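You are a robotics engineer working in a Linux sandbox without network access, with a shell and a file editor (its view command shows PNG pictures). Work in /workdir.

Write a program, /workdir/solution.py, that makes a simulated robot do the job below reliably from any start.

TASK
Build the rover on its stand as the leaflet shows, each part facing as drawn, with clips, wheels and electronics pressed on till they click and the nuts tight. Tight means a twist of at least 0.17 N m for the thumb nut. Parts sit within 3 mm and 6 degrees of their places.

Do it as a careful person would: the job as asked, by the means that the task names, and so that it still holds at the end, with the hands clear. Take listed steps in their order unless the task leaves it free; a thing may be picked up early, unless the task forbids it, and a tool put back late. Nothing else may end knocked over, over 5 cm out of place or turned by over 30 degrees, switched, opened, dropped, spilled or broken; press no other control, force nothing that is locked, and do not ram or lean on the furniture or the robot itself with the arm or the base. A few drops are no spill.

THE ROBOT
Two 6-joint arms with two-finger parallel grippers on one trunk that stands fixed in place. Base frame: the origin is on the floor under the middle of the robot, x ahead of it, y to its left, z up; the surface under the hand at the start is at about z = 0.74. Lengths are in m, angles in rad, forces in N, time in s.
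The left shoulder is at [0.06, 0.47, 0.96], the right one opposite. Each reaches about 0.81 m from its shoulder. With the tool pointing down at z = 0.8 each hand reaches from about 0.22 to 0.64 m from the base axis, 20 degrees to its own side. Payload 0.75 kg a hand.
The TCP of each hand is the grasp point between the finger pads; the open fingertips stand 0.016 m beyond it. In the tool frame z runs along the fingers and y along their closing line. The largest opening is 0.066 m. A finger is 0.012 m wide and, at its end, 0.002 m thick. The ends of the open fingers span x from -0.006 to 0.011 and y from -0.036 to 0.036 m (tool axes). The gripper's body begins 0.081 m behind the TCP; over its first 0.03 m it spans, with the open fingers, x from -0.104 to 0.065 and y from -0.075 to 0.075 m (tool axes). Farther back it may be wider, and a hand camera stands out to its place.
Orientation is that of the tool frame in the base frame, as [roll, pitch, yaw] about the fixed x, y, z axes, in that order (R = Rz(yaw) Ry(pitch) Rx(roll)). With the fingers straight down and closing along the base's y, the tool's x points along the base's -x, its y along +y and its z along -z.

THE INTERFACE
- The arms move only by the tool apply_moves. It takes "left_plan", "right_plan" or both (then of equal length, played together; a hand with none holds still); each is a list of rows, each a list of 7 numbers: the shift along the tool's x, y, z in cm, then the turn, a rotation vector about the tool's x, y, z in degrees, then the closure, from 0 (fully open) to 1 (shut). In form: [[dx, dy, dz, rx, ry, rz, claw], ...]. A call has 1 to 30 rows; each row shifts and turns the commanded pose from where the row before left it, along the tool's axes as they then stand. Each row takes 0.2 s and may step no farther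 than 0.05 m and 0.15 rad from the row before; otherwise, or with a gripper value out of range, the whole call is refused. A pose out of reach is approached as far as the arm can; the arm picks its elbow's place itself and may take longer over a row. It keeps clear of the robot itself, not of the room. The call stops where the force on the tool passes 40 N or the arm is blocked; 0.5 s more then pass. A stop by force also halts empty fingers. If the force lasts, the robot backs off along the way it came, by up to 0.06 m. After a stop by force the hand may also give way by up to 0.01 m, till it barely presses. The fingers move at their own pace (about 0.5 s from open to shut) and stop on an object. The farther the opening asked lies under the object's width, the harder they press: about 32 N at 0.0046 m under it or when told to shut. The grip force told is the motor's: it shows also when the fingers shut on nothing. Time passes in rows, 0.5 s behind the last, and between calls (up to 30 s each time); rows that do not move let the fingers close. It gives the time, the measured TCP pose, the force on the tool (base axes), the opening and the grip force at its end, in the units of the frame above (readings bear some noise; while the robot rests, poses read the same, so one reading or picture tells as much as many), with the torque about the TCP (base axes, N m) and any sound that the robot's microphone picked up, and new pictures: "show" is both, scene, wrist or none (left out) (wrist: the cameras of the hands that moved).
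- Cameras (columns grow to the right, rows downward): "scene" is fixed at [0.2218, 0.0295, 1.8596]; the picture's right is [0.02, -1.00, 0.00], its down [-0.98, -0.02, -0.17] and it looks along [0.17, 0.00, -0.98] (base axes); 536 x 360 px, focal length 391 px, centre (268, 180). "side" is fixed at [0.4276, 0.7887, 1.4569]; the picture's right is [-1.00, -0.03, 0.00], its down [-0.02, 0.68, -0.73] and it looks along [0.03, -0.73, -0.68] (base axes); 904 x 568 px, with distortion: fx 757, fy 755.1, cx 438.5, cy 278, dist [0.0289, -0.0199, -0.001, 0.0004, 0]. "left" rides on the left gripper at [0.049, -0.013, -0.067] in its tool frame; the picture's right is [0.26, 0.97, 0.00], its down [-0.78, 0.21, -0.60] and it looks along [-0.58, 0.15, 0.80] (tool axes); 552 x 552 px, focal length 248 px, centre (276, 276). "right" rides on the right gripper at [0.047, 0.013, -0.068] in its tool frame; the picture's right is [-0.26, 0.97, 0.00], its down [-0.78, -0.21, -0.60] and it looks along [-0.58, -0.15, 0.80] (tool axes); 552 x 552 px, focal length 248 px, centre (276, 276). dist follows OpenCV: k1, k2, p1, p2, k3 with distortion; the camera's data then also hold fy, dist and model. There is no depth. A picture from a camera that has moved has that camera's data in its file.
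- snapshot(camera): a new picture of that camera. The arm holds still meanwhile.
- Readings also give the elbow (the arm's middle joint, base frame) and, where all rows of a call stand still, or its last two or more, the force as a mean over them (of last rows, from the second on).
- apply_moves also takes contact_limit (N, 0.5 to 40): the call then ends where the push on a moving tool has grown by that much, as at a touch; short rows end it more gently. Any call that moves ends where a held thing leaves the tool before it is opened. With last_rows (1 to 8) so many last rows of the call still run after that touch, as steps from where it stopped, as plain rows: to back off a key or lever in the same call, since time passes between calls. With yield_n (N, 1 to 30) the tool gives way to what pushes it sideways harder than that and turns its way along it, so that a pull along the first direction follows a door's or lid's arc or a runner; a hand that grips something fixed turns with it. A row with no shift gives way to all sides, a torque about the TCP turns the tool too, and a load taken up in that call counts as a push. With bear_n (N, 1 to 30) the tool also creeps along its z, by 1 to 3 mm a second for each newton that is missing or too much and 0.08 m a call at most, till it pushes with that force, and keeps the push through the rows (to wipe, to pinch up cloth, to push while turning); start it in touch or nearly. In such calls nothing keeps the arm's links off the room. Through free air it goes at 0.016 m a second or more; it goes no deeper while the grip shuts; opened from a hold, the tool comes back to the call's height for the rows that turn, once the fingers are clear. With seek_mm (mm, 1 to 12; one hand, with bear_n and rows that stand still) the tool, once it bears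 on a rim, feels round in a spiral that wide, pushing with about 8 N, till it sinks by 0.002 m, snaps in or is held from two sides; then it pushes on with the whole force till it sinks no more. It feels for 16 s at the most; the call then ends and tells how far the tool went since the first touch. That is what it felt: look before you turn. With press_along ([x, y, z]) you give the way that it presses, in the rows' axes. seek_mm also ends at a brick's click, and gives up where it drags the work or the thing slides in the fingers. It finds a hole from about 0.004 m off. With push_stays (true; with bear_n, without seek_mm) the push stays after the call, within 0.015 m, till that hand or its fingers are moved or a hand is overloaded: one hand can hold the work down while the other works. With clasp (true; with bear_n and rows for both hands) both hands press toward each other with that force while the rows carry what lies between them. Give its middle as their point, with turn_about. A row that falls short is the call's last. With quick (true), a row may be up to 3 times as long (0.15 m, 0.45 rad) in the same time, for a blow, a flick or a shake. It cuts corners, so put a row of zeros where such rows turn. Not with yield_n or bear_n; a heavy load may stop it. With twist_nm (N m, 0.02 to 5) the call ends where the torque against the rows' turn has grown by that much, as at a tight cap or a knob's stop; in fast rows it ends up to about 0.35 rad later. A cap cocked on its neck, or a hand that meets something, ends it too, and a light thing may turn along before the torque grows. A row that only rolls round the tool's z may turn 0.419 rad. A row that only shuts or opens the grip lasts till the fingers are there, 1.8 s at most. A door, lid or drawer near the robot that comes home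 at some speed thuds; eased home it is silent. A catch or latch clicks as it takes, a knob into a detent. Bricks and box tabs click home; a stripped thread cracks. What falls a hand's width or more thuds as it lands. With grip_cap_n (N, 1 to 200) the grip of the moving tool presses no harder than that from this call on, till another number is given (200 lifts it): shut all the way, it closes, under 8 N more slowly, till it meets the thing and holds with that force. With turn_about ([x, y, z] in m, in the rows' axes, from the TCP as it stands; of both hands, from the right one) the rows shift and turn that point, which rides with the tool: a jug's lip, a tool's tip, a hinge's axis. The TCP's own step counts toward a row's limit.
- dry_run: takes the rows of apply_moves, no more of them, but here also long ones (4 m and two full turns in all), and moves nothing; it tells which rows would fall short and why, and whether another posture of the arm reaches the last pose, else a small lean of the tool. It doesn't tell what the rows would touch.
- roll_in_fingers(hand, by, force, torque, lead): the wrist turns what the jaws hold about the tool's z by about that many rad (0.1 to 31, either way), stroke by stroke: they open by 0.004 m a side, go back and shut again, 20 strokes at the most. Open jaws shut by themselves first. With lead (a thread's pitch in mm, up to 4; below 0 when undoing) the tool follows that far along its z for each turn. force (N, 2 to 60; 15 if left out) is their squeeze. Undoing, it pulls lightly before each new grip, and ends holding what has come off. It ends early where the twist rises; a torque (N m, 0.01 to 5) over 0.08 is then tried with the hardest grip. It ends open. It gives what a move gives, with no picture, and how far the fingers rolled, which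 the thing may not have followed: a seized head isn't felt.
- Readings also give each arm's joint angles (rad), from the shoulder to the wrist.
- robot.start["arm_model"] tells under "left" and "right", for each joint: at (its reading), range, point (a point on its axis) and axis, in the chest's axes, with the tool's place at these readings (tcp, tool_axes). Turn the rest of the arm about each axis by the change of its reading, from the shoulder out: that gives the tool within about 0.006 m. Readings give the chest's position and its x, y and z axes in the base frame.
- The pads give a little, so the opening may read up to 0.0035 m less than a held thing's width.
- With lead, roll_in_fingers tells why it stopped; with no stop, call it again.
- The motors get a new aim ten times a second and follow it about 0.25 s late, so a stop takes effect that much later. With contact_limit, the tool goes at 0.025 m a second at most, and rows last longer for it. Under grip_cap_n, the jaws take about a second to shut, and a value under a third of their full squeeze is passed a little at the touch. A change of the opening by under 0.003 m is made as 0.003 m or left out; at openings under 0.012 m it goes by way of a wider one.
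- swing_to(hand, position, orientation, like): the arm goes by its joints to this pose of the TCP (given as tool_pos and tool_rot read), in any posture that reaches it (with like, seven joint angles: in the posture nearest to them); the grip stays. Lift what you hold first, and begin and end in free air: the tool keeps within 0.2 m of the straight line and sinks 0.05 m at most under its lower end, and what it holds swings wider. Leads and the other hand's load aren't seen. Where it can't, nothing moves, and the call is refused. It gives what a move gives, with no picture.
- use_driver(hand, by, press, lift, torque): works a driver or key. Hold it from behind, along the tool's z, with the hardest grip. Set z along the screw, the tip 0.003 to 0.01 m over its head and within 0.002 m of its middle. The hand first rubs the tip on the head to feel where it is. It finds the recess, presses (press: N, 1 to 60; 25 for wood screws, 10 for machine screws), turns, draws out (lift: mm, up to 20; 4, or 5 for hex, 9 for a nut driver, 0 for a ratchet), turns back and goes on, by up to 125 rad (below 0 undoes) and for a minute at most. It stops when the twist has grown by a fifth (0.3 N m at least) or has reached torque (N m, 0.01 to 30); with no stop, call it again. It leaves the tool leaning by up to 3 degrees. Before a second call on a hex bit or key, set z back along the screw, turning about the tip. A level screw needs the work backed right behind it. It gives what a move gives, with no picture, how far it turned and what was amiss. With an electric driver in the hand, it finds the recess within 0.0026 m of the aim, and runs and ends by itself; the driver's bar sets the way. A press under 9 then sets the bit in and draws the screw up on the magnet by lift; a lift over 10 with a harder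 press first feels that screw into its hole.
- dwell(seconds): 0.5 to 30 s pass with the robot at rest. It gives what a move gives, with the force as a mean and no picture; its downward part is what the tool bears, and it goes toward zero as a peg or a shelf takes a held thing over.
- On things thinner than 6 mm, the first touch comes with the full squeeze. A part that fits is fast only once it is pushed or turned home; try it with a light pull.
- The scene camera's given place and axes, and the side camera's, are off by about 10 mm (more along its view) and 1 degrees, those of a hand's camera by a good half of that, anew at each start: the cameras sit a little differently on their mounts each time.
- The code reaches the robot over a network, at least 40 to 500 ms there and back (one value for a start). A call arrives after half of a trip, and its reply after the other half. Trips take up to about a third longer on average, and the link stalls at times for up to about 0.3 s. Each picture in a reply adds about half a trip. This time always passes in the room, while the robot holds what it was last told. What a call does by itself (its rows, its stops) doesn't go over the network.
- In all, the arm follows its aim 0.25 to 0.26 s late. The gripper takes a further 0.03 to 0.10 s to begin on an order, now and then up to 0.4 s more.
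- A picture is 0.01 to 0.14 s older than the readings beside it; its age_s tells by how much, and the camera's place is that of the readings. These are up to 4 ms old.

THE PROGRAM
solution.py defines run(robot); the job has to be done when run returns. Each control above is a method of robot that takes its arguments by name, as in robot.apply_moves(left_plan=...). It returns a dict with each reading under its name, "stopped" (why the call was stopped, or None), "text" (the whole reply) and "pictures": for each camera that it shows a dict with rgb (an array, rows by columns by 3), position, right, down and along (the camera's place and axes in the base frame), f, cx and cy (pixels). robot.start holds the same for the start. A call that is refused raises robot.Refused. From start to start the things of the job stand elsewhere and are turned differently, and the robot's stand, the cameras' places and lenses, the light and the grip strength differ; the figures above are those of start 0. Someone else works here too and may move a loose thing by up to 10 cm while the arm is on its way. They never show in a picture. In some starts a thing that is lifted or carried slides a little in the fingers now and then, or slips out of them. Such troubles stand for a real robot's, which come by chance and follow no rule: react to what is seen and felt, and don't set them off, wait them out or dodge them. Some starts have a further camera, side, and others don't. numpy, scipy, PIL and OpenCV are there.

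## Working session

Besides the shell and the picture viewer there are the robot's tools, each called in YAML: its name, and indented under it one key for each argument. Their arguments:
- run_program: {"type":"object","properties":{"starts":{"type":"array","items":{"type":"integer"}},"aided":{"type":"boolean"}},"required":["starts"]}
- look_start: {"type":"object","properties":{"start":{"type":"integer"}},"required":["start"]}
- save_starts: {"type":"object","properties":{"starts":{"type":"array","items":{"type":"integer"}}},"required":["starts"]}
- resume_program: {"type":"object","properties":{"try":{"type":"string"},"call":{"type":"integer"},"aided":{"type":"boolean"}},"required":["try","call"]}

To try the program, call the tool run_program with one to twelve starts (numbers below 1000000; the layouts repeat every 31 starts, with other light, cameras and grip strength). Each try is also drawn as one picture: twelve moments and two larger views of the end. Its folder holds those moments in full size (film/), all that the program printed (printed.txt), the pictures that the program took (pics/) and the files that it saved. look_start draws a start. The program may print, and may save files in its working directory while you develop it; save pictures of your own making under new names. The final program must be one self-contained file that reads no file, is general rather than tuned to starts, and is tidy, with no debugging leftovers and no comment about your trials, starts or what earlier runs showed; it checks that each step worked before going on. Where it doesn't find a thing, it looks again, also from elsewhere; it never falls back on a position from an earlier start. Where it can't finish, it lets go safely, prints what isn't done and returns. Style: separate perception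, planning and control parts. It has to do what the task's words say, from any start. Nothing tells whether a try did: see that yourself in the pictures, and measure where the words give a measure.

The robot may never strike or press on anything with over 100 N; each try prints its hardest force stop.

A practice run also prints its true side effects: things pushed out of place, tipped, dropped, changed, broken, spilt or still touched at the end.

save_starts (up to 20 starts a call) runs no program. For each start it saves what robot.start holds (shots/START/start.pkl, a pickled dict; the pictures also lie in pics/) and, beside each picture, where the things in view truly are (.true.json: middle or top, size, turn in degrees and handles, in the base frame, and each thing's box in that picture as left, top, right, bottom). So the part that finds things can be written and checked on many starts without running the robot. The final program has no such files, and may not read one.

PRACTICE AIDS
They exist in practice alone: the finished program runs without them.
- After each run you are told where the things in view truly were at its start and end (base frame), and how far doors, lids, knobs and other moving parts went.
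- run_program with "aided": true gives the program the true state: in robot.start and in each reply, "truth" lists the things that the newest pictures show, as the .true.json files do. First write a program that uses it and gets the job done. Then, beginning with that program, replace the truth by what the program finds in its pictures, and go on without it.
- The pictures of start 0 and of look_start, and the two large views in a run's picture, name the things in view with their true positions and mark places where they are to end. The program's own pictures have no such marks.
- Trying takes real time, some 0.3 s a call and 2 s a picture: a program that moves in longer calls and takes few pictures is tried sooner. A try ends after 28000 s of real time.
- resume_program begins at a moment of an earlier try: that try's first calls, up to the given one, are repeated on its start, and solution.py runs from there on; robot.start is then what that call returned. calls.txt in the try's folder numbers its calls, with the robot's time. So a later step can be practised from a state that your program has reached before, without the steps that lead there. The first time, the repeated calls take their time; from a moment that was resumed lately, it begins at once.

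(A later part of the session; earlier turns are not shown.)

```bash
cd /workdir && cat src/f_planning.py src/f_transfer.py
```

```text
# ======================================================================================
# Planning: room around the hand, routes and viewpoints
# ======================================================================================

FAR = 30.0


def clearance(a, b):
    """The least distance between two things (below 0 if they overlap), or FAR if it is more."""
    to_a = inv(a.T) @ b.T
    spheres = a.shape.distances(apply(to_a, b.shape.centres)) - b.shape.radii
    near_a, near_b = (spheres < FAR).any(1), (spheres < FAR).any(0)
    if not near_a.any():
        return FAR
    least = FAR
    for shape, chosen, points in ((a.shape, near_a, apply(to_a, b.shape.probes)),
                                  (b.shape, near_b, apply(inv(to_a), a.shape.probes))):
        centres, radii = shape.centres[chosen], shape.radii[chosen, None]
        low, high = np.maximum((centres - radii).min(0), shape.low), np.minimum((centres + radii).max(0), shape.high)
        points = points[((points > low - least) & (points < high + least)).all(1)]
        if len(points):
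            least = min(least, float(shape.distances(points, chosen).min()))
    return least


class Room:
    """Tells how much room moving things have among obstacles."""

    def __init__(self, obstacles):
        self.obstacles = obstacles
        corners = [apply(thing.T, thing.shape.corners) for thing in obstacles]
        self.low, self.high = np.array([c.min(0) for c in corners]), np.array([c.max(0) for c in corners])

    def around(self, thing, enough=-np.inf):
        """The least distance to an obstacle; the search ends early once it is under enough."""
        corners = apply(thing.T, thing.shape.corners)
        apart = np.maximum(self.low - corners.max(0), corners.min(0) - self.high).max(1)
        least = FAR
        for number in np.argsort(apart):
            if apart[number] >= least or least < enough:
                break
            least = min(least, clearance(thing, self.obstacles[number]))
        return least

    def within(self, thing, distance):
        """The obstacles that are nearer than a distance, and how near."""
        corners = apply(thing.T, thing.shape.corners)
        apart = np.maximum(self.low - corners.max(0), corners.min(0) - self.high).max(1)
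        pairs = [(self.obstacles[k], clearance(thing, self.obstacles[k])) for k in np.flatnonzero(apart < distance)]
        return [(obstacle, room) for obstacle, room in pairs if room < distance]


def height_over_table(thing):
    return float((thing.shape.corners @ thing.T[2, :3]).min() + thing.T[2, 3] - TABLE_Z)


def straight(chain, T, shift, step=8.0):
    """Postures that move the tool from a pose along a line, as nearly as the joints allow."""
    shares = np.linspace(0, 1, max(2, int(np.ceil(norm(shift) / step)) + 1))
    poses = np.repeat(T[None], len(shares), 0)
    poses[:, :3, 3] += shares[:, None] * shift
    q = chain.solve(poses)
    q[:, [3, 5]] = np.unwrap(q[:, [3, 5]], axis=0)
    return np.clip(q, chain.LOW + 1e-6, chain.HIGH - 1e-6)


def sweep(start, end, step=20.0):
    """Postures on the way from one to another, about a step apart at the hand."""
    length = np.abs(end - start) @ [600, 600, 500, 150, 250, 110]
    return start + (end - start) * np.linspace(0, 1, int(length / step) + 2)[:, None]


class Router:
    """Finds free ways for a hand and what it holds. Bodies are things placed in the tool's frame."""

    RISES = (0, 45, 90, 150, 230)

    def __init__(self, chain, bodies, room):
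        self.chain, self.bodies, self.room = chain, bodies, room

    def margin(self, postures, enough):
        least = FAR
        for T in self.chain.tool(np.array(postures)):
            for body in self.bodies:
                moved = Thing(body.shape, T @ body.T)
                least = min(least, height_over_table(moved), self.room.around(moved, enough))
            if least < enough:
                break
        return least

    def exits(self, q):
        """Ways up from a posture that come no nearer to anything than is safe."""
        T, needed, ways = self.chain.tool(q), min(self.margin([q], -5) - 1.5, 5), []
        for rise in self.RISES:
            way = np.vstack([q, straight(self.chain, T, rise * EZ, 15)[1:]]) if rise else q[None]
            if rise and (np.abs(np.diff(way, axis=0)).max() > 0.6 or self.margin(way[len(ways[-1]):], needed) < needed):
                break
            ways.append(way)
        return ways

    def route(self, start, end):
        """Legs from one posture to another, or None."""
        pairs = sorted(itertools.product(self.exits(start), self.exits(end)), key=lambda pair: len(pair[0]) + len(pair[1]))
        for wanted, folded in itertools.product((22, 9), (False, True)):
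            for up, down in pairs:
                stops = [up[-1], down[-1]]
                if folded:
                    stops[1:1] = [np.r_[q[0], -0.55, 1.9, q[3:]] for q in stops]
                if self.margin(stops, wanted) < wanted:
                    continue
                if all(self.margin(sweep(a, b), wanted) >= wanted for a, b in zip(stops, stops[1:])):
                    return [leg for leg in [up, *zip(stops, stops[1:]), down[::-1]] if len(leg) > 1]
        return None


def viewpoints(chain, mount, target, distance, direction, near, roll=None):
    """Postures, the best first, in which the camera has a point in the clear part of its picture."""
    aim = mount[:3, :3] @ unit([0, -0.38, 1])
    leans = [rot(lean * DEG * np.array([np.cos(a), np.sin(a), 0])) for lean in (0, 10, 20, 30, 42, 55)
             for a in np.arange(12 if lean else 1) * np.pi / 6]
    rolls = turns(2, np.arange(18) * np.pi / 9) @ turn_onto(aim, EZ)
    R = (turn_onto(EZ, direction) @ np.array(leans)[:, None] @ rolls).reshape(-1, 3, 3)
    poses = np.repeat(np.eye(4)[None], len(R), 0)
    poses[:, :3, :3], poses[:, :3, 3] = R, target - R @ (aim * distance + mount[:3, 3])
    q = chain.solve(poses)
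    cost = chain.strain(q) + 2.5 * np.arccos(np.clip(R @ aim @ unit(direction), -1, 1))
    cost += 0.1 * np.abs(q - near).sum(1) if roll is None else 0.6 * np.abs(q[:, 5] - roll)
    return [q[k] for k in np.argsort(cost) if np.isfinite(cost[k])]


# ======================================================================================
# Planning: grasps, and chains of transfers that bring a part to its seat
# ======================================================================================

class Grasp:
    """One way to pinch a kind of part; T is the tool's pose in the part's frame."""

    def __init__(self, T, width, cost):
        self.T, self.width, self.cost = T, width, cost
        self.opening = min(OPENING, round(width + 11))


@functools.lru_cache(maxsize=None)
def grasps_of(kind):
    grasps, itself = [], Thing(kind.body, np.eye(4))
    for (middle, axis, width, cost), sign, step in itertools.product(kind.pinches, SIDES, range(72)):
        y, z = sign * axis, rot(step * 5 * DEG * axis) @ np.roll(axis, 1)
        R = np.c_[np.cross(y, z), y, z]
        grasp = Grasp(pose(middle - R @ PAD, R), width, cost)
        if kind is WHEEL and z[2] > -0.6 or kind.axle is EZ and sign < 0:
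            continue
        if clearance(Thing(gripper_shape("left", grasp.opening), grasp.T), itself) > 0.6:
            grasps.append(grasp)
    return grasps


class Stop:
    """A pose in which a part is taken up or put down: on the table, or in a seat on a host at a known pose."""

    def __init__(self, T, seat=None, twists=(0,)):
        self.T, self.seat, self.twists = T if seat is None else T @ seat.T, seat, twists
        self.way = -EZ if seat is None else T[:3, :3] @ seat.way
        self.out = -self.way * (25 if seat is None else seat.depth + 5)

    def poses(self, kind):
        """The part's poses that will do here, and their costs. Closing fingers may twist a loose part a little."""
        T = pose(-self.way * 3) @ self.T if self.seat and self.seat.fix == "squeeze" else self.T
        poses = [spin(angle * EZ, apply(T, kind.shape.centre)) @ T @ kind.symmetries for angle in self.twists]
        return np.vstack(poses), np.repeat(np.abs(self.twists) * 15, len(kind.symmetries))


def parking_spots(kind, obstacles, table, shoulders):
    """Roomy places on the table: some that both arms reach, and some that suit each one."""
    cell, corner = 5.0, np.array([150.0, -750.0])
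    free = np.zeros((300, 150), np.uint8)

    def paint(points, value):
        cv2.fillConvexPoly(free, cv2.convexHull(np.rint((points[:, :2] - corner) / cell).astype(np.int32)), value)

    paint(table, 1)
    inside = cv2.distanceTransform(free, cv2.DIST_L2, 5) * cell
    free[:] = 1
    for thing in obstacles:
        paint(apply(thing.T, thing.shape.corners), 0)
    room = np.minimum(cv2.distanceTransform(free, cv2.DIST_L2, 5) * cell, np.where(inside > 0, inside + 25, 0))
    spots = np.moveaxis(np.mgrid[:300, :150][::-1], 0, -1) * cell + corner
    reach = np.linalg.norm(spots[..., None, :] - np.array(shoulders)[:, :2], axis=-1)
    least = np.sort(kind.shape.high - kind.shape.low)[1] / 2 + 8
    worth = np.where(room > least, np.minimum(room - kind.shape.radius, 35), -np.inf)
    chosen = []
    for awkward, count in ((reach.max(-1) - 540, 4), (np.abs(reach[..., 0] - 430) - 60, 3), (np.abs(reach[..., 1] - 430) - 60, 3)):
        score = worth - 0.4 * np.maximum(awkward, 0) - 0.02 * np.abs(spots[..., 1])
        for _ in range(count):
            best = np.unravel_index(score.argmax(), score.shape)
            if np.isfinite(score[best]):
                chosen.append(spots[best])
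                score = np.where(np.linalg.norm(spots - spots[best], axis=-1) < 45, -np.inf, score)
    return chosen


def parking_stops(kind, spots):
    return [Stop(placed(T, *spot, 0)) for spot in spots for rest in kind.rests for T in kind.headings(rest, 18)]


class Visit:
    """A hand at a stop: with which grasp, in which tool pose, and which loose parts are in its way."""

    def __init__(self, stop, arm, grasp, T, blockers):
        self.stop, self.arm, self.grasp, self.T, self.blockers = stop, arm, grasp, T, blockers


class Transfers:
    """Searches for the cheapest chain of transfers, testing for collisions only what seems worth it.

    Stops come in the order: start, parking stops, goals. A hold is an arm with a grasp.
    """

    TRANSFER, BLOCKER, UNTESTED = 3.0, 7.0, 0.3

    def __init__(self, kind, holds, start, parking, goals, room, keep_out):
        self.kind, self.holds, self.room, self.keep_out = kind, holds, room, keep_out
        self.stops, self.goals = [start] + parking + goals, len(goals)
        self.grips = np.array([grasp.T for _, grasp in holds])
        self.cost = [self.estimate(stop) + self.UNTESTED for stop in self.stops]
        self.edges, self.tested, self.fits = np.array([cost.min(0) for cost in self.cost]), {}, {}
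        self.prices = np.array([grasp.cost for _, grasp in holds]) + self.TRANSFER

    def estimate(self, stop):
        """The cost of each symmetry and hold at a stop, as far as reach and the table decide it."""
        poses, extra = stop.poses(self.kind)
        tools = poses[:, None] @ self.grips
        cost = np.full(tools.shape[:2], np.inf, np.float32)
        for arm in {arm for arm, _ in self.holds}:
            chosen = (tools[..., 2, 2] < -0.4) & (np.abs(tools[..., 2, 1]) < 0.3) & [a is arm for a, _ in self.holds]
            T = tools[chosen]
            raised = T.copy()
            raised[:, :3, 3] += stop.out + 8 * EZ
            q, above = arm.chain.solve(T), arm.chain.solve(raised)
            bulk = np.vstack([solid.corners for solid in gripper_shape(arm.hand, 30).solids[4:]])
            height = (T[:, 2, :3] @ bulk.T).min(1, initial=np.inf) + T[:, 2, 3] - TABLE_Z
            sight = unit(PAD - arm.calibration.mount()[:3, 3])
            own = (arm.chain.strain(q) + arm.chain.strain(above) / 2 + 1.5 * (1 + T[:, 2, 2]) + 10 * T[:, 2, 1] ** 2
                   + (0.2 if stop.seat is None else 0.6) * (1 - (T[:, 2, :3] @ sight) ** 2))
            cost[chosen] = np.where((height > 6) & (np.abs(q - above).max(1) < 0.8), own, np.inf)
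        return cost + extra[:, None]

    def toll(self, things, least, room):
        """The cost of tight room around things, and the loose parts that touch them."""
        cost, blockers = 0.0, set()
        for thing in things:
            for obstacle, distance in room.within(thing, 8):
                if distance >= least:
                    cost = max(cost, 1.5 * ((8 - distance) / 8) ** 2)
                elif obstacle.part is not None and obstacle.part.loose():
                    blockers.add(obstacle.part)
                else:
                    return np.inf, set()
        return cost + self.BLOCKER * len(blockers), blockers

    def test(self, number, symmetry, hold):
        stop, (arm, grasp) = self.stops[number], self.holds[hold]
        if number not in self.fits:
            parked = [Thing(self.kind.body, stop.T)] if 0 < number < len(self.stops) - self.goals else []
            self.fits[number] = self.toll(parked, 5, self.room)
            self.cost[number] += self.fits[number][0] + self.toll(parked, 8, self.keep_out)[0]
            self.edges[number] = self.cost[number].min(0)
            return
        T, shape = stop.poses(self.kind)[0][symmetry] @ grasp.T, gripper_shape(arm.hand, grasp.opening)
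        height = height_over_table(Thing(shape, T))
        cost, blockers = np.inf, set()
        if height > 0.7:
            cost, blockers = self.toll([Thing(shape, pose(rise * EZ) @ T) for rise in (0, 18, 45)], 1.0, self.room)
        self.cost[number][symmetry, hold] += cost + 0.3 * max(0.0, 3 - height) - self.UNTESTED
        self.edges[number, hold] = self.cost[number][:, hold].min()
        self.tested[number, symmetry, hold] = Visit(stop, arm, grasp, T, blockers | self.fits[number][1])

    def cheapest(self, in_hand, fewest):
        """The cost and the stop and hold of each visit of the best chain by the costs known so far."""
        reached, rounds, best = np.r_[0, np.full(len(self.stops) - 1, np.inf)], [], (np.inf, [])
        for count in range(1, 5):
            taking = reached[:, None] + self.edges
            if in_hand and count == 1:
                taking[0] = np.r_[0, np.full(len(self.holds) - 1, np.inf)]
            origin = taking.argmin(0)
            putting = taking.min(0) + self.prices + self.edges
            rounds.append((origin, putting.argmin(1)))
            reached = putting.min(1)
            stop = len(self.stops) - self.goals + reached[-self.goals:].argmin()
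            if count >= fewest and reached[stop] < best[0]:
                best = (reached[stop], [])
                for origins, holds in rounds[::-1]:
                    hold = holds[stop]
                    best[1][:0] = [(origins[hold], hold), (stop, hold)]
                    stop = origins[hold]
            reached[0] = reached[-self.goals:] = np.inf
            if reached.min() + self.TRANSFER > best[0]:
                break
        return best

    def search(self, in_hand=False, fewest=1):
        """The cost and the visits of the best chain. in_hand: the first hold has the part already."""
        for _ in range(2500):
            cost, chain = self.cheapest(in_hand, fewest)
            keys = [(stop, self.cost[stop][:, hold].argmin(), hold) for stop, hold in chain[in_hand:]]
            open_keys = [key for key in keys if key not in self.tested]
            if not open_keys:
                return cost, [self.tested[key] for key in keys]
            for key in open_keys:
                self.test(*key)
        return np.inf, []


def plan_transfers(world, arms, part, goals, holder=None, aside=False, keep_out=()):
    """The visits that bring a part to one of the goals. holder: the arm that has it; aside: by way of the table."""
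    holds = [(arm, grasp) for arm in arms for grasp in grasps_of(part.kind)]
    if holder:
        holds.insert(0, (holder, Grasp(inv(part.T), holder.opening, 0)))
    obstacles, stand = world.obstacles(part), world.of(STAND)[0]
    keep_out = [Thing(rover_shadow(True), stand.T), *keep_out]
    start = Stop(np.eye(4) if holder else part.T, None, (0,) if part.kind.axle is not None else np.arange(-2, 3) * 7 * DEG)
    rooms = Room(obstacles), Room(keep_out)
    cost, visits = (np.inf, []) if aside else Transfers(part.kind, holds, start, [], goals, *rooms).search(bool(holder))
    if cost > 2 * Transfers.TRANSFER + 1:
        shoulders = [arm.chain.shoulder for arm in arms]
        spots = parking_spots(part.kind, obstacles + keep_out, world.table, shoulders)
        search = Transfers(part.kind, holds, start, parking_stops(part.kind, spots), goals, *rooms)
        cost, visits = search.search(bool(holder), 1 + aside)
        if cost > 3 * Transfers.TRANSFER + 10:
            fixed = [thing for thing in obstacles if thing.part is None or not thing.part.loose()]
            spots += parking_spots(part.kind, fixed + keep_out, world.table, shoulders)[:4]
            search = Transfers(part.kind, holds, start, parking_stops(part.kind, spots), goals, *rooms)
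            cost, visits = search.search(bool(holder), 1 + aside)
    note("plan", part.kind.name, round(float(cost), 1), *[f"| {v.arm.hand[0]} w{v.grasp.width:.0f} {v.stop.T[:3, 3].round()} tilt {angle_between(v.T[:3, 2], -EZ) / DEG:.0f} {[b.kind.name for b in v.blockers] or ''}" for v in visits])  #D
    return cost, visits
```

```bash
cd /workdir && cat src/g_control.py src/h_job.py dev/head.py dev/lib.py dev/t_survey.py build.sh tmp/p1.py tmp/p2.py
```

```text
# ======================================================================================
# Control: one arm
# ======================================================================================

class Arm:
    """Moves one arm by its joints, allowing for their give and friction. Poses and postures are true ones."""

    STIFFNESS = np.array([45.0, 250, 230, 12, 115, 12])
    SAG = np.array([0, 2.85, 2.0, 0, 4.0, 0]) / 1000
    FRICTION = np.array([2.0, 3.5, 3.0, 1.0, 1.0, 2.0]) / 1000
    LOAD_FRICTION = np.array([0, 1.35, 0.2, 0, 0, 0]) / 1000
    DEADBAND = np.array([0.25, 0.5, 0.5, 1.0, 1.0, 2.0]) / 1000

    def __init__(self, robot, hand):
        self.robot, self.hand, side = robot, hand, 1 if hand == "left" else -1
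        self.signs = np.array([-side, 1, 1, -side, 1, -side])
        self.chain = Chain((60, 470 * side, 960))
        self.home = np.array([0.35 * side, -0.5, 2.2, 0, 1.4, 0])
        self.closure, self.trim, self.held = 0.0, np.zeros((3, 6)), None
        self.read(robot.start)
        mount = inv(self.chain.tool(self.reading)) @ Picture(robot.start["pictures"][hand]).T
        self.calibration = Calibration(self.chain, mount)
        self.command, self.lost = self.reading, True

    def read(self, reply):
        """Takes over a reply's readings; the tool's pose sharpens the joint angles."""
        q = np.array(reply[self.hand + "_joint angles"])[[0, 1, 3, 4, 5, 6]] * self.signs
        told = pose(np.array(reply[self.hand + "_tool_pos"]) * 1000,
                    Rotation.from_euler("xyz", reply[self.hand + "_tool_rot"]).as_matrix())
        origins, axes, _, T = self.chain.links(q)
        weights = np.repeat([1 / 0.08, 1 / 0.001], 3)
        slope = carried_along(T[:3, 3], origins, axes).T * weights[:, None]
        self.reading = q + np.linalg.solve(slope.T @ slope + np.eye(6) / 0.001 ** 2, slope.T @ (gap(T, told) * weights))
        self.opening = reply[self.hand + "_width"] * 1000
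        self.force = np.array(reply.get(self.hand + "_mean force") or reply[self.hand + "_ft_force"])
        self.reply = reply

    def posture(self):
        return self.calibration.true(self.reading)

    def tool(self):
        return self.chain.tool(self.posture())

    def lead(self, q, way):
        """How far the command has to lie beyond a posture that is reached in this direction."""
        torque = self.chain.links(q)[2]
        drag = way * (self.FRICTION + self.LOAD_FRICTION * np.abs(torque))
        return drag - self.SAG * torque + self.trim[np.asarray(way, int), np.arange(6)]

    def synchronise(self):
        """Makes the robot's own aim known again. Only in free air."""
        command = self.reading + self.lead(self.reading, np.zeros(6)) if self.lost is True else self.lost
        T = self.chain.tool(command)
        self.read(self.robot.swing_to(hand=self.hand, position=(T[:3, 3] / 1000).tolist(),
                                      orientation=Rotation.from_matrix(T[:3, :3]).as_euler("xyz").tolist(),
                                      like=np.insert(command * self.signs, 2, 0).tolist()))
        self.command, self.lost = command, False

    def rows(self, commands):
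        """Rows of apply_moves that lead through commanded postures, each with the posture it ends in."""
        rows, last = [], self.command
        for command in commands:
            for count in itertools.count(1):
                postures = last + (command - last) * np.linspace(0, 1, count + 1)[:, None]
                poses = self.chain.tool(postures)
                steps = np.array([gap(np.eye(4), inv(a) @ b) for a, b in zip(poses, poses[1:])])
                if np.linalg.norm(steps[:, :3], axis=1).max() < 48 and np.linalg.norm(steps[:, 3:], axis=1).max() < 0.145:
                    break
            rows += [([*step[:3] / 10, *step[3:] / DEG, self.closure], q) for step, q in zip(steps, postures[1:])]
            last = command
        return rows

    def send(self, rows, **options):
        """Plays rows. Returns False if the robot stopped or fell short."""
        while rows:
            count = 30 if len(rows) > 34 else len(rows) if len(rows) <= 30 else len(rows) - 5
            batch, rows = rows[:count], rows[count:]
            plan = {self.hand + "_plan": [[float(value) for value in row] for row, _ in batch]}
            reply = self.robot.apply_moves(**plan, **({} if rows else options))
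            self.read(reply)
            self.command = batch[-1][1]
            if reply["stopped"] or "out of reach" in reply["text"] or "would meet" in reply["text"]:
                note("STOPPED", self.hand, reply["stopped"], reply["text"][:300])  #D
                self.command, self.lost = self.reading, True
                return False
        return True

    def follow(self, path, still=0, push=None, learn=True, **options):
        """Goes through postures, a row for each; at the end it may push with a force (N) at the fingertips."""
        q, command, commands, way = self.reading, self.command, [], np.zeros(6)
        for goal in self.calibration.reading(np.array(path)):
            way = np.where(np.abs(goal - q) > self.DEADBAND, np.sign(goal - q), 0)
            q = np.where(way, goal, q)
            low, high = q + self.lead(q, -np.ones(6)), q + self.lead(q, np.ones(6))
            command = np.where(way < 0, low, np.where(way > 0, high, np.clip(command, np.minimum(low, high), high)))
            commands.append(command)
        if push is not None:
            origins, axes, _, T = self.chain.links(q)
            torque = carried_along(apply(T, FINGERTIP), origins, axes)[:, :3] @ push / 1000
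            commands += [command + share * torque / self.STIFFNESS for share in (0.35, 0.7, 1)]
        done = self.send(self.rows(commands + commands[-1:] * still), **options)
        note_move(self, q, way)  #D
        if done and learn and push is None:
            self.trim[way.astype(int), np.arange(6)] += 0.35 * np.clip(q - self.reading, -0.01, 0.01) * np.abs(way)
        return done

    def paced(self, leg, speed):
        """Postures along a leg, a row apart, that start and end gently. Speed: mm a row."""
        leg = np.array(leg)
        fine = np.vstack([leg[:1]] + [sweep(a, b, 40)[1:] for a, b in zip(leg, leg[1:])])
        poses = self.chain.tool(fine)
        steps = np.array([gap(a, b) for a, b in zip(poses, poses[1:])])
        lengths = np.maximum(np.linalg.norm(steps[:, :3], axis=1) / speed, np.linalg.norm(steps[:, 3:], axis=1) / 0.14)
        marks = np.r_[0, np.cumsum(np.maximum(lengths, np.abs(np.diff(fine, axis=0)).max(1) / 0.2) + 1e-9)]
        count = int(np.ceil(marks[-1] + 1.5))
        pace = np.minimum(1, 0.25 + 0.4 * np.minimum(np.arange(count), np.arange(count)[::-1]))
        at = np.cumsum(pace) / pace.sum() * marks[-1]
        return [np.array([np.interp(mark, marks, column) for column in fine.T]) for mark in at]

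    def travel(self, legs, **options):
        if self.lost is not False:
            self.synchronise()
        return self.follow([q for leg in legs for q in self.paced(leg, 40)], **options)

    def set_opening(self, opening):
        self.closure = float(np.clip(1 - opening / OPENING, 0, 1))
        self.send(self.rows([self.command] * 3))

    def picture(self):
        """The picture that came with the last move, or a new one."""
        data = (self.reply.get("pictures") or {}).get(self.hand) if self.reply is not self.robot.start else None
        if data is None:
            self.send(self.rows([self.command] * 2), show="wrist")
            data = self.reply["pictures"].get(self.hand) or self.robot.snapshot(camera=self.hand)["pictures"][self.hand]
        self.reply = {**self.reply, "pictures": None}
        return WristPicture(data, self.calibration, self.reading, self.opening, self.held is not None)

    def holds(self, kind):
        return self.held is not None and self.held.kind is kind

    def bodies(self):
        """The gripper and its load, in the tool's frame."""
        gripper = Thing(gripper_shape(self.hand, round(self.opening)), np.eye(4))
        return [gripper] + ([Thing(self.held.body, self.held.T)] if self.held else [])


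# ======================================================================================
# The job
# ======================================================================================

class Trouble(Exception):
    """A step did not go as planned."""


class Station:
    """Both arms and their map: looking and getting about."""

    def __init__(self, robot):
        self.robot = robot
        self.arms = [Arm(robot, hand) for hand in HANDS]
        self.world = World([arm.calibration for arm in self.arms])

    def router(self, arm):
        return Router(arm.chain, arm.bodies(), Room(self.world.obstacles()))

    def go(self, arm, q, **options):
        """Takes an arm to a posture by a free way, after sending the other one home."""
        for other in self.arms:
            if other is not arm and np.abs(other.posture() - other.home).max() > 0.2 and q is not arm.home:
                self.go(other, other.home)
        legs = self.router(arm).route(arm.posture(), q)
        if legs is None:
            raise Trouble("no free way")
        if not arm.travel(legs, **options):
            raise Trouble("the arm was stopped on its way")

    def view(self, arm, target, distance, direction=-EZ, roll=None):
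        """A picture of a point from about that far and that direction, or None if there is no such place."""
        router = self.router(arm)
        for q in viewpoints(arm.chain, arm.calibration.mount(), target, distance, direction, arm.posture(), roll)[:60]:
            if router.margin([q], 25) >= 25:
                self.go(arm, q, still=2, show="wrist")
                return arm.picture()
        return None

    def get_bearings(self):
        """Finds the leaflet and the stand in the fixed cameras, and calibrates both arms on the stand."""
        for arm in self.arms:
            arm.lost = arm.home
            arm.synchronise()
        cameras = [name for name in ("scene", "side") if name in self.robot.start["pictures"]]
        pictures = [Picture(self.robot.snapshot(camera=name)["pictures"][name]) for name in cameras]
        leaflet = Part(LEAFLET, max(map(find_leaflet, pictures), key=lambda entry: entry[0])[1])
        stand = Part(STAND, max((find_stand(p, [leaflet]) for p in pictures), key=lambda entry: entry[0])[1])
        note("leaflet", leaflet.T[:3, 3], "stand", stand.T[:3, 3])  #D
        self.world.parts += [leaflet, stand]
        self.world.table = np.vstack([stand.middle(), apply(leaflet.T, [(0, -200, 0), (0, 200, 0)])])
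        for arm in self.arms:
            outward = unit((stand.middle() - arm.chain.shoulder) * [1, 1, 0])
            aside = np.cross(EZ, outward)
            views = [(260, 0.3, 0, 0), (230, 0.4, 0.5, 1.3), (230, 0.4, -0.5, -1.3), (230, 1.0, 0, 0), (220, 0.7, 0, 2.6)]
            pictures = [self.view(arm, stand.middle(), distance, unit(out * outward + side * aside - EZ), roll)
                        for distance, out, side, roll in views]
            pictures = [picture for picture in pictures if picture]
            arm.calibration.find_fingers(pictures)
            for picture in pictures:
                picture.screen()
                quality = follow_up(picture, stand, 80, [leaflet])
                note("stand view", round(quality, 2), gap(picture.T, arm.calibration.camera(picture.reading)))  #D
                if quality > 0.4:
                    self.world.register(picture, 2, [stand])
                    self.world.adjust(5)

    def survey(self, round_number):
        """Pictures of the whole table; later rounds look from nearer and from other sides."""
        xs, ys, distance = ((290, 450, 600, 720), (70, 270, 470), 290)
        if round_number:
            xs, ys, distance = ((270, 400, 530, 660), (30 + 40 * round_number, 220, 380, 540), 215)
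        pictures = []
        for arm in self.arms[::-1]:
            side = np.sign(arm.chain.shoulder[1])
            for row, y in enumerate(ys):
                for x in xs[::(-1) ** row]:
                    direction = unit([0.35 * bool(round_number), (0, 0.35, -0.35)[round_number] * side, -1])
                    pictures.append(self.view(arm, np.array([x, y * side, TABLE_Z]), distance, direction))
        return [picture for picture in pictures if picture]

    def missing(self):
        """How many parts of each kind are not on the map."""
        counts = {kind: count - len(self.world.of(kind)) - sum(arm.holds(kind) for arm in self.arms)
                  for kind, count in KIT.items()}
        return {kind: count for kind, count in counts.items() if count > 0}

    def take_stock(self):
        """Looks over the table till all parts are on the map."""
        for round_number in range(3):
            finder = Finder(self.world, self.survey(round_number))
            finder.tighten(reach=6)
            wanted = list(self.missing().items())
            wanted[2:2] = [(kind, 1) for kind in HOLDERS if not self.world.of(kind)]
            for kind, count in wanted:
                if finder.find(kind, count) and kind in (CHASSIS, DECK, MOTOR):
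                    finder.tighten()
            finder.tighten()
            if not self.missing():
                return
import pickle as _pickle, os as _os, time as _time, sys as _sys, traceback as _tb
np.set_printoptions(precision=2,suppress=True,linewidth=220)
_LOG=[None];_CALLS=[0];_T0=_time.process_time();_SIM=[0]
def note(*a):
    s=f'[{_CALLS[0]} {_SIM[0]:.0f}s cpu{_time.process_time()-_T0:.0f}] '+' '.join(str(x) for x in a)
    if _LOG[0]: _LOG[0].write(s+'\n');_LOG[0].flush()
    else: print(s)
_MOVES=[]
def note_move(arm,q,way): _MOVES.append((_CALLS[0],arm.hand,q,way,arm.reading,arm.command,arm.force,arm.trim.copy()))
class Recorder:
    def __init__(s,robot):
        s.robot=robot;s.start=robot.start;s.Refused=robot.Refused;s.f=open('tape.pkl','wb');s.dump('start',{},robot.start)
    def dump(s,name,k,r):
        r=dict(r)
        if name!='start' and r.get('pictures'): r['pictures']={c:{a:(cv2.imencode('.png',b)[1] if a=='rgb' else b) for a,b in p.items()} for c,p in r['pictures'].items()}
        _pickle.dump((_CALLS[0],name,k,r),s.f);s.f.flush()
    def __getattr__(s,name):
        def call(**k):
            _CALLS[0]+=1
            r=getattr(s.robot,name)(**k);_SIM[0]=r.get('time_s',_SIM[0]);s.dump(name,k,r);return r
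        return call
def read_tape(path):
    out=[]
    with open(path,'rb') as f:
        while True:
            try: out.append(_pickle.load(f))
            except (EOFError,_pickle.UnpicklingError): return out
def unpack(r):
    r=dict(r)
    if r.get('pictures'): r['pictures']={c:{a:(cv2.imdecode(b,1) if a=='rgb' and b.ndim<3 else b) for a,b in p.items()} for c,p in r['pictures'].items()}
    return r
class Replay:
    class Refused(Exception): pass
    class End(BaseException): pass
    def __init__(s,path,at=None):
        s.tape=read_tape(path+'/tape.pkl');s.start=s.tape[0][3];s.k=0
        if at is not None: s.k=[t[0] for t in s.tape].index(at)
    def __getattr__(s,name):
        def call(**k):
            s.k+=1
            if s.k>=len(s.tape): raise s.End()
            n,nm,kk,r=s.tape[s.k];_CALLS[0]=n;_SIM[0]=r.get('time_s',_SIM[0])
            assert nm==name,(n,nm,name)
            return unpack(r)
        return call
class _P(_pickle.Pickler):
    def persistent_id(s,o):
        if isinstance(o,(Recorder,Replay)): return ('robot',)
        if isinstance(o,Kind): return ('kind',o.name)
        if isinstance(o,type) and globals().get(o.__name__) is o and o.__module__==Kind.__module__: return ('class',o.__name__)
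        if isinstance(o,Shape):
            for k in globals().values():
                if isinstance(k,Kind):
                    if k.shape is o: return ('shape',k.name)
                    if k.body is o: return ('body',k.name)
    def reducer_override(s,o):
        if type(o).__module__==Kind.__module__ and not isinstance(o,type) and hasattr(o,'__dict__') and globals().get(type(o).__name__) is type(o):
            import copyreg
            return copyreg._reconstructor,(type(o),object,None),o.__dict__
        return NotImplemented
def save_state(o,path):
    with open(path,'wb') as f: _P(f).dump((_CALLS[0],o))
def load_state(path,robot=None):
    kinds={k.name:k for k in globals().values() if isinstance(k,Kind)}
    class U(_pickle.Unpickler):
        def persistent_load(s,p):
            return robot if p[0]=='robot' else globals()[p[1]] if p[0]=='class' else kinds[p[1]] if p[0]=='kind' else getattr(kinds[p[1]],p[0])
    n,o=U(open(path,'rb')).load();_CALLS[0]=n;return o
import sys,pickle,json,os,time,glob
sys.path[:0]=['/workdir/tmp']
for f in sorted(glob.glob('/workdir/src/*.py')): exec(compile(open(f).read(),f,'exec'))
exec(compile(open('/workdir/dev/head.py').read(),'head','exec'))
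from mont import mont
from lst2 import things as truth
np.set_printoptions(precision=2,suppress=True,linewidth=200)
def overlay(p,outs,sc=2,size=None,pad=25,label=''):
    uv=np.vstack([p.project(o.points()) for o in outs]+[np.zeros((0,2))])
    if not len(uv): uv=np.array([[200,200],[300,300.]])
    c=(uv.min(0)+uv.max(0))/2;half=np.ptp(uv,axis=0).max()/2+pad
    if size: sc=size/(2*half)
    M=np.array([[sc,0,-(c[0]-half)*sc],[0,sc,-(c[1]-half)*sc]])
    im=cv2.warpAffine(p.rgb[...,::-1].copy(),M,(int(2*half*sc+.5),)*2,flags=cv2.INTER_CUBIC)
    for o in outs:
        if not len(o.index):continue
        t=o.misses(0.9)[1]
        for q,tt in zip(p.project(o.points())@M[:,:2].T+M[:,2],t):
            cv2.circle(im,tuple((q*16).astype(int)),10,(0,255,0) if tt>0.3 else (0,0,255),-1,cv2.LINE_AA,4)
    cv2.putText(im,'%s %s'%(label,' '.join('%.2f'%o.quality() for o in outs[:4])),(5,20),0,0.6,(0,255,255),2)
    return im
def start(s): return pickle.load(open(f'/workdir/shots/{s}/start.pkl','rb'))
def run(robot):
    _LOG[0]=open('log.txt','w');robot=Recorder(robot)
    try:
        st=Station(robot);st.get_bearings();st.take_stock()
        save_state(st,'stock.pkl');note('done');print(_CALLS[0],[k.name for k in st.missing()])
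    except Exception: note(_tb.format_exc());print('FAILED')
#!/bin/bash
# build.sh TAIL  -> dev build ; build.sh -> final build
cd /workdir
if [ -n "$1" ]; then cat src/*.py dev/head.py "$@" > solution.py; else cat src/*.py | grep -v '  #D$' > solution.py; fi
python3 -c "import ast;ast.parse(open('solution.py').read())"
exec(open('dev/lib.py').read())
for s in sys.argv[1:]:
    print('=====',s)
    st,pics=load_state(f'tmp/found{s}.pkl');W=st.world
    for p in W.parts: p.seat=None;p.part=None
    for p in W.clutter: p.part=None
    W.table=np.vstack([apply(p.T,p.shape.corners) for p in W.parts])
    hosts={STAND:W.of(STAND)[0].T}
    real=list(W.parts);aside=[p for p in W.parts if p.loose() and clearance(p.solid(),Thing(rover_shadow(p.kind not in (CHASSIS,BATTERY,MOTOR,CLIP)),hosts[STAND]))<10 and p.kind is not CHASSIS]
    print('aside',[p.kind.name for p in aside])
    for p in aside:
        seats=[x for stp in assembly_steps() for x in stp if x.kind is p.kind];lg=_LOG[0];_LOG[0]=open('/dev/null','w')
        H={STAND:hosts[STAND],CHASSIS:pose((0,0,44))@hosts[STAND],DECK:pose((0,0,90))@hosts[STAND]}
        cost,vs=plan_transfers(W,st.arms,p,[Stop(H[x.host],x) for x in seats],aside=True);_LOG[0]=lg
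        if vs: p.T=vs[1].stop.T
        if cost>9: print('  aside',p.kind.name,cost,[b.kind.name for v in vs for b in v.blockers])
    for step in assembly_steps():
        for seat in step:
            t=time.time();c=[]
            for part in [p for p in W.of(seat.kind) if p.loose()]:
                lg=_LOG[0];_LOG[0]=open('/dev/null','w');c.append((*plan_transfers(W,st.arms,part,[Stop(hosts[seat.host],seat)]),part));_LOG[0]=lg
                if c[-1][0]<6:break
            if not c: continue
            cost,vs,part=min(c,key=lambda e:e[0])
            if cost>5.5: print(part.kind.name,'%.1f %.0fs'%(cost,time.time()-t),*[f"|{v.arm.hand[0]} w{v.grasp.width:.0f} t{angle_between(v.T[:3, 2], -EZ) / DEG:.0f}{[b.kind.name for b in v.blockers] or ''}"+(f' {v.stop.T[:2,3].round()}' if k%2 and k<len(vs)-1 else '') for k,v in enumerate(vs)],flush=True)
            W.parts.remove(part);T=hosts[seat.host]@seat.T;W.parts.append(Part(seat.kind,T,seat));hosts[seat.kind]=T
exec(open('dev/lib.py').read())
import collections
s=sys.argv[1];K=globals()[sys.argv[2]]
st,pics=load_state(f'tmp/found{s}.pkl');W=st.world
for p in W.parts: p.seat=None;p.part=None
for p in W.clutter: p.part=None
W.table=np.vstack([apply(p.T,p.shape.corners) for p in W.parts])
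hosts={STAND:W.of(STAND)[0].T};print('stand',hosts[STAND][:3,3])
def diag(stop,part,name):
    holds=[(a,g) for a in st.arms for g in grasps_of(K)];room=Room(W.obstacles(part))
    tr=Transfers(K,holds,stop,[],[stop],room,room);c=tr.cost[0];out=collections.defaultdict(collections.Counter)
    for y,h in zip(*np.nonzero(np.isfinite(c))):
        a,g=holds[h];T=stop.T@K.symmetries[y]@g.T;sh=gripper_shape(a.hand,g.opening)
        why={(o.part.kind.name if o.part else 'clutter') for r in (0,18,45) for o,d in room.within(Thing(sh,pose(r*EZ)@T),1)}
        if height_over_table(Thing(sh,T))<0.7: why.add('table')
        t=angle_between(T[:3,2],-EZ)/DEG*(-1 if T[2,0]>0 else 1)
        out[a.hand[0],round(g.width),int(round(t/5)*5)][','.join(sorted(w[:5] for w in why)) or 'OK']+=1
    print(name,stop.T[:3,3].round(),' '.join(f"{k[0]}w{k[1]}t{k[2]}:"+('OK%d'%v['OK'] if 'OK' in v else '/'.join(list(v)[:2])) for k,v in sorted(out.items())))
for step in assembly_steps():
    for seat in step:
        ps=[p for p in W.of(seat.kind) if p.loose()]
        if not ps: continue
        if seat.kind is K: diag(Stop(ps[0].T),ps[0],'PICK');diag(Stop(hosts[seat.host],seat),ps[0],'SEAT')
        W.parts.remove(ps[0]);T=hosts[seat.host]@seat.T;W.parts.append(Part(seat.kind,T,seat));hosts[seat.kind]=T
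```

```bash
cd /workdir && ./build.sh dev/t_survey.py && ls runs && df -h /workdir | tail -1
```

```text
002_start1
004_start0
005_start23
006_start23
007_start23
007_start4
007_start9
008_start23
009_start23
010_start23
011_start23
012_start23
013_start0
013_start1
013_start12
013_start17
013_start19
013_start2
013_start26
013_start6
013_start8
013_start9
/dev/vda        252G  3.6G   78G   5% /
```

run_program:
  starts: [23,0]

```text
start 23: the program ran to its end; ended at 150 s after 43 calls; force stops 0; side effects: none; picture: runs/014_start23/film.png
truly, at the start (base frame, m): rover chassis middle [0.357, 0.157, 0.784], turned -92.0 degrees; upper deck middle [0.465, -0.215, 0.767], turned 112.0 degrees; rover battery middle [0.28, -0.018, 0.75], turned 21.0 degrees; rover motor middle [0.238, 0.063, 0.751], turned 23.0 degrees; rover motor middle [0.25, -0.149, 0.751], turned 148.0 degrees; tall spacer middle [0.612, 0.25, 0.761], turned -140.0 degrees; tall spacer middle [0.487, 0.151, 0.761], turned -4.0 degrees; tall spacer middle [0.547, 0.078, 0.761], turned 103.0 degrees; tall spacer middle [0.33, 0.336, 0.761], turned 149.0 degrees; rover wheel middle [0.258, 0.294, 0.776], turned -171.0 degrees; motor clip middle [0.335, 0.048, 0.748], turned -112.0 degrees; rover wheel middle [0.267, -0.266, 0.776], turned 30.0 degrees; motor clip middle [0.235, -0.394, 0.748], turned 174.0 degrees; thumb nut middle [0.568, -0.437, 0.746], turned -140.0 degrees; thumb nut middle [0.614, -0.351, 0.746], turned 77.0 degrees; thumb nut middle [0.457, -0.41, 0.746], turned 39.0 degrees
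truly, at the end (base frame, m): rover chassis middle [0.357, 0.157, 0.784], turned -92.0 degrees; upper deck middle [0.465, -0.215, 0.767], turned 112.0 degrees; rover battery middle [0.28, -0.018, 0.75], turned 21.0 degrees; rover motor middle [0.238, 0.063, 0.751], turned 23.0 degrees; rover motor middle [0.25, -0.149, 0.751], turned 148.0 degrees; tall spacer middle [0.612, 0.25, 0.761], turned -140.0 degrees; tall spacer middle [0.487, 0.151, 0.761], turned -4.0 degrees; tall spacer middle [0.547, 0.078, 0.761], turned 103.0 degrees; tall spacer middle [0.33, 0.336, 0.761], turned 149.0 degrees; rover wheel middle [0.258, 0.294, 0.776], turned -171.0 degrees; motor clip middle [0.335, 0.048, 0.748], turned -112.0 degrees; rover wheel middle [0.267, -0.266, 0.776], turned 30.0 degrees; motor clip middle [0.235, -0.394, 0.748], turned 174.0 degrees; thumb nut middle [0.568, -0.437, 0.746], turned -140.0 degrees; thumb nut middle [0.614, -0.351, 0.746], turned 77.0 degrees; thumb nut middle [0.457, -0.41, 0.746], turned 39.0 degrees
43 []

start 0: the program ran to its end; ended at 364 s after 110 calls; force stops 0; side effects: none; picture: runs/014_start0/film.png
truly, at the start (base frame, m): rover chassis middle [0.584, 0.314, 0.784], turned -96.0 degrees; upper deck middle [0.668, -0.33, 0.765], turned 2.0 degrees; rover battery middle [0.585, 0.181, 0.75], turned -88.0 degrees; rover motor middle [0.372, 0.109, 0.751], turned 47.0 degrees; rover motor middle [0.399, 0.015, 0.751], turned -163.0 degrees; tall spacer middle [0.636, 0.149, 0.761], turned 151.0 degrees; tall spacer middle [0.539, 0.22, 0.761], turned -65.0 degrees; tall spacer middle [0.405, 0.345, 0.761], turned -101.0 degrees; tall spacer middle [0.38, 0.204, 0.761], turned -132.0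 degrees; rover wheel middle [0.33, 0.387, 0.776], turned -177.0 degrees; motor clip middle [0.32, 0.008, 0.748], turned 66.0 degrees; rover wheel middle [0.398, -0.272, 0.776], turned -12.0 degrees; motor clip middle [0.49, 0.208, 0.748], turned 84.0 degrees; thumb nut middle [0.653, 0.106, 0.746], turned 108.0 degrees; thumb nut middle [0.563, -0.291, 0.746], turned 57.0 degrees; thumb nut middle [0.485, -0.33, 0.746], turned -10.0 degrees
truly, at the end (base frame, m): rover chassis middle [0.584, 0.314, 0.784], turned -96.0 degrees; upper deck middle [0.668, -0.33, 0.765], turned 2.0 degrees; rover battery middle [0.585, 0.181, 0.75], turned -88.0 degrees; rover motor middle [0.372, 0.109, 0.751], turned 47.0 degrees; rover motor middle [0.399, 0.015, 0.751], turned -163.0 degrees; tall spacer middle [0.636, 0.149, 0.761], turned 151.0 degrees; tall spacer middle [0.539, 0.22, 0.761], turned -65.0 degrees; tall spacer middle [0.405, 0.345, 0.761], turned -101.0 degrees; tall spacer middle [0.38, 0.204, 0.761], turned -132.0 degrees; rover wheel middle [0.33, 0.387, 0.776], turned -177.0 degrees; motor clip middle [0.32, 0.008, 0.748], turned 66.0 degrees; rover wheel middle [0.398, -0.272, 0.776], turned -12.0 degrees; motor clip middle [0.49, 0.208, 0.748], turned 84.0 degrees; thumb nut middle [0.653, 0.106, 0.746], turned 108.0 degrees; thumb nut middle [0.563, -0.291, 0.746], turned 57.0 degrees; thumb nut middle [0.485, -0.33, 0.746], turned -10.0 degrees
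110 ['thumb nut']
```

```bash
cd /workdir && grep -v examine runs/014_start0/log.txt | tail -50; grep "thumb nut" runs/014_start0/log.txt | tail -40
```

```text
[4 5s cpu7] leaflet [716.73 189.32 743.71] stand [514.03  99.57 740.68]
[10 43s cpu9] fingers 0.53 [ 43.46 -15.49 -75.82]
[10 43s cpu9] stand view 0.74 [11.16  6.79 -2.31  0.01 -0.01 -0.06]
[10 43s cpu9] stand view 0.66 [  3.08 -12.9    2.35   0.04  -0.     0.02]
[10 43s cpu10] stand view 0.51 [ 2.39  0.57 -3.51 -0.01  0.01 -0.01]
[10 43s cpu10] stand view 0.62 [-0.78  1.06 -1.76 -0.01 -0.   -0.  ]
[10 43s cpu10] stand view 0.6 [-0.06  0.49  0.6  -0.    0.   -0.  ]
[17 84s cpu12] fingers 0.52 [ 49.03  19.98 -65.84]
[17 84s cpu12] stand view 0.68 [ 3.27  0.5  -9.69 -0.05 -0.04  0.07]
[17 84s cpu12] stand view 0.71 [-1.38  4.95 -0.4  -0.    0.01  0.01]
[17 84s cpu13] stand view 0.65 [ 0.34  1.49  2.61 -0.   -0.01 -0.01]
[17 84s cpu13] stand view 0.64 [-0.51 -0.86 -1.15  0.   -0.    0.  ]
[17 84s cpu13] stand view 0.78 [ 0.44 -1.5  -0.08  0.    0.    0.  ]
[42 156s cpu17] found chassis 0.55 [584.77 316.64 782.57]
[42 156s cpu19] found upper deck 0.62 [ 671.83 -326.52  766.76]
[42 156s cpu20] found peg plate 0.71 [534.01 441.91 749.29]
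[42 156s cpu21] found socket block 0.69 [ 492.93 -242.46  750.22]
[42 156s cpu21] found deck rest 0.74 [552.52 -97.17 745.97]
[42 156s cpu22] spoked side 0.44
[42 156s cpu22] spoked side -0.32
[42 156s cpu22] spoked side 0.24
[42 156s cpu23] spoked side 0.38
[42 156s cpu23] spoked side 0.45
[42 156s cpu24] spoked side -0.15
[42 156s cpu24] spoked side -0.11
[42 156s cpu24] spoked side -0.27
[42 156s cpu25] spoked side 0.0
[42 156s cpu25] spoked side -0.14
[42 156s cpu25] spoked side 0.06
[42 156s cpu26] spoked side -0.12
[42 156s cpu26] found wheel 0.64 [ 402.61 -269.8   776.54]
[42 156s cpu26] found wheel 0.48 [330.52 387.82 776.5 ]
[42 156s cpu27] found battery 0.77 [587.02 183.52 749.5 ]
[42 156s cpu28] found motor 0.65 [401.53  16.73 750.93]
[42 156s cpu28] found motor 0.62 [375.2  110.8  751.75]
[42 156s cpu29] found board 0.51 [375.83 -75.18 745.58]
[42 156s cpu30] found clip 0.72 [323.67   9.55 748.91]
[42 156s cpu30] found clip 0.67 [491.63 210.49 747.93]
[42 156s cpu30] found beacon 0.61 [ 439.83 -177.93  750.59]
[42 156s cpu31] found sensor 0.73 [586.82  -1.26 746.88]
[42 156s cpu33] found thumb nut 0.65 [ 489.29 -327.11  747.08]
[42 156s cpu33] found thumb nut 0.51 [655.04 109.52 745.55]
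[42 156s cpu33] found thumb nut 0.47 [ 567.7  -288.22  746.64]
[42 156s cpu34] found spacer 0.58 [638.43 152.57 760.  ]
[42 156s cpu34] found spacer 0.58 [540.48 222.3  760.28]
[42 156s cpu34] found spacer 0.54 [405.52 346.33 760.91]
[42 156s cpu34] found spacer 0.53 [382.48 205.6  761.35]
[110 364s cpu59] done
[42 156s cpu33] examine thumb nut [ 498.83 -269.75  749.  ] 5 [0.19 0.19 0.17]
[42 156s cpu33] examine thumb nut [ 362.36 -616.01  749.  ] 5 [0.11 0.11 0.11]
[42 156s cpu33] examine thumb nut [ 188.16 -501.64  749.  ] 5 [0.14 0.13 0.12]
[42 156s cpu33] found thumb nut 0.65 [ 489.29 -327.11  747.08]
[42 156s cpu33] found thumb nut 0.51 [655.04 109.52 745.55]
[42 156s cpu33] found thumb nut 0.47 [ 567.7  -288.22  746.64]
[76 265s cpu41] examine thumb nut [563.32 417.15 753.  ] 5 [0.09 0.09 0.07]
[76 265s cpu41] examine thumb nut [ 493.18 -214.09  753.  ] 5 [0.24 0.2  0.12]
[76 265s cpu41] examine thumb nut [507.19 414.36 753.  ] 5 [0.1  0.11 0.11]
[76 265s cpu41] examine thumb nut [506.4  464.68 753.  ] 5 [0.14 0.1  0.1 ]
[76 265s cpu41] examine thumb nut [561.21 465.2  753.  ] 5 [0.15 0.09]
[76 265s cpu42] examine thumb nut [ 494.75 -273.99  749.  ] 5 [0.16 0.09 0.07]
[76 265s cpu42] examine thumb nut [ 493.47 -269.8   753.  ] 5 [0.16 0.09 0.08]
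[76 265s cpu42] examine thumb nut [ 277.23 -363.06  749.  ] 5 [0.12 0.13 0.11]
[76 265s cpu42] examine thumb nut [ 596.74 -124.59  749.  ] 5 [0.07 0.06 0.03]
[76 265s cpu42] examine thumb nut [ 418.18 -639.53  749.  ] 5 [0.14 0.12 0.11]
[76 265s cpu42] examine thumb nut [222.69  19.34 749.  ] 2 [0.18 0.17 0.15]
[76 265s cpu42] examine thumb nut [229.01  -0.41 749.  ] 2 [0.14 0.11 0.13]
[76 265s cpu42] examine thumb nut [262.77  20.93 749.  ] 2 [0.16 0.15 0.13]
[76 265s cpu43] examine thumb nut [270.59 -79.88 749.  ] 3 [0.16 0.13 0.11]
[76 265s cpu43] examine thumb nut [ 265.07 -282.2   749.  ] 5 [0.13 0.1  0.11]
[76 265s cpu43] examine thumb nut [ 265.56 -324.67  749.  ] 5 [0.11 0.11 0.12]
[76 265s cpu43] examine thumb nut [508.28 -77.14 749.  ] 5 [0.1  0.11 0.07]
[110 364s cpu53] examine thumb nut [ 492.71 -214.43  753.  ] 5 [0.19 0.19 0.12]
[110 364s cpu53] examine thumb nut [563.03 416.64 753.  ] 5 [0.16 0.11]
[110 364s cpu54] examine thumb nut [ 495.97 -226.08  749.  ] 5 [0.23 0.13 0.05]
[110 364s cpu54] examine thumb nut [506.95 416.55 753.  ] 5 [0.15 0.11 0.11]
[110 364s cpu54] examine thumb nut [591.5  -89.66 749.  ] 5 [0.12 0.13 0.12]
[110 364s cpu54] examine thumb nut [483.87 103.16 749.  ] 5 [0.03 0.02 0.  ]
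[110 364s cpu54] examine thumb nut [519.84 -71.29 753.  ] 5 [0.1  0.12 0.03]
[110 364s cpu54] examine thumb nut [594.36 -39.05 753.  ] 5 [0.1  0.04 0.04]
[110 364s cpu54] examine thumb nut [568.63  92.16 749.  ] 0 []
[110 364s cpu55] examine thumb nut [ 492.42 -270.33  753.  ] 5 [0.23 0.2  0.08]
[110 364s cpu55] examine thumb nut [ 597.01 -156.57  753.  ] 5 [0.06 0.06 0.05]
[110 364s cpu55] examine thumb nut [ 522.82 -133.51  753.  ] 5 [0.11 0.1  0.09]
[110 364s cpu55] examine thumb nut [ 497.77 -242.26  753.  ] 5 [0.04 0.08 0.07]
[110 364s cpu55] examine thumb nut [578.82 -96.66 753.  ] 5 [0.15 0.11]
[110 364s cpu55] examine thumb nut [559.38 -69.57 753.  ] 5 [0.12 0.07 0.03]
[110 364s cpu56] examine thumb nut [ 484.51 -253.59  753.  ] 5 [0.06 0.07 0.09]
[110 364s cpu56] examine thumb nut [522.37 -59.26 753.  ] 5 [0.07 0.12 0.1 ]
```

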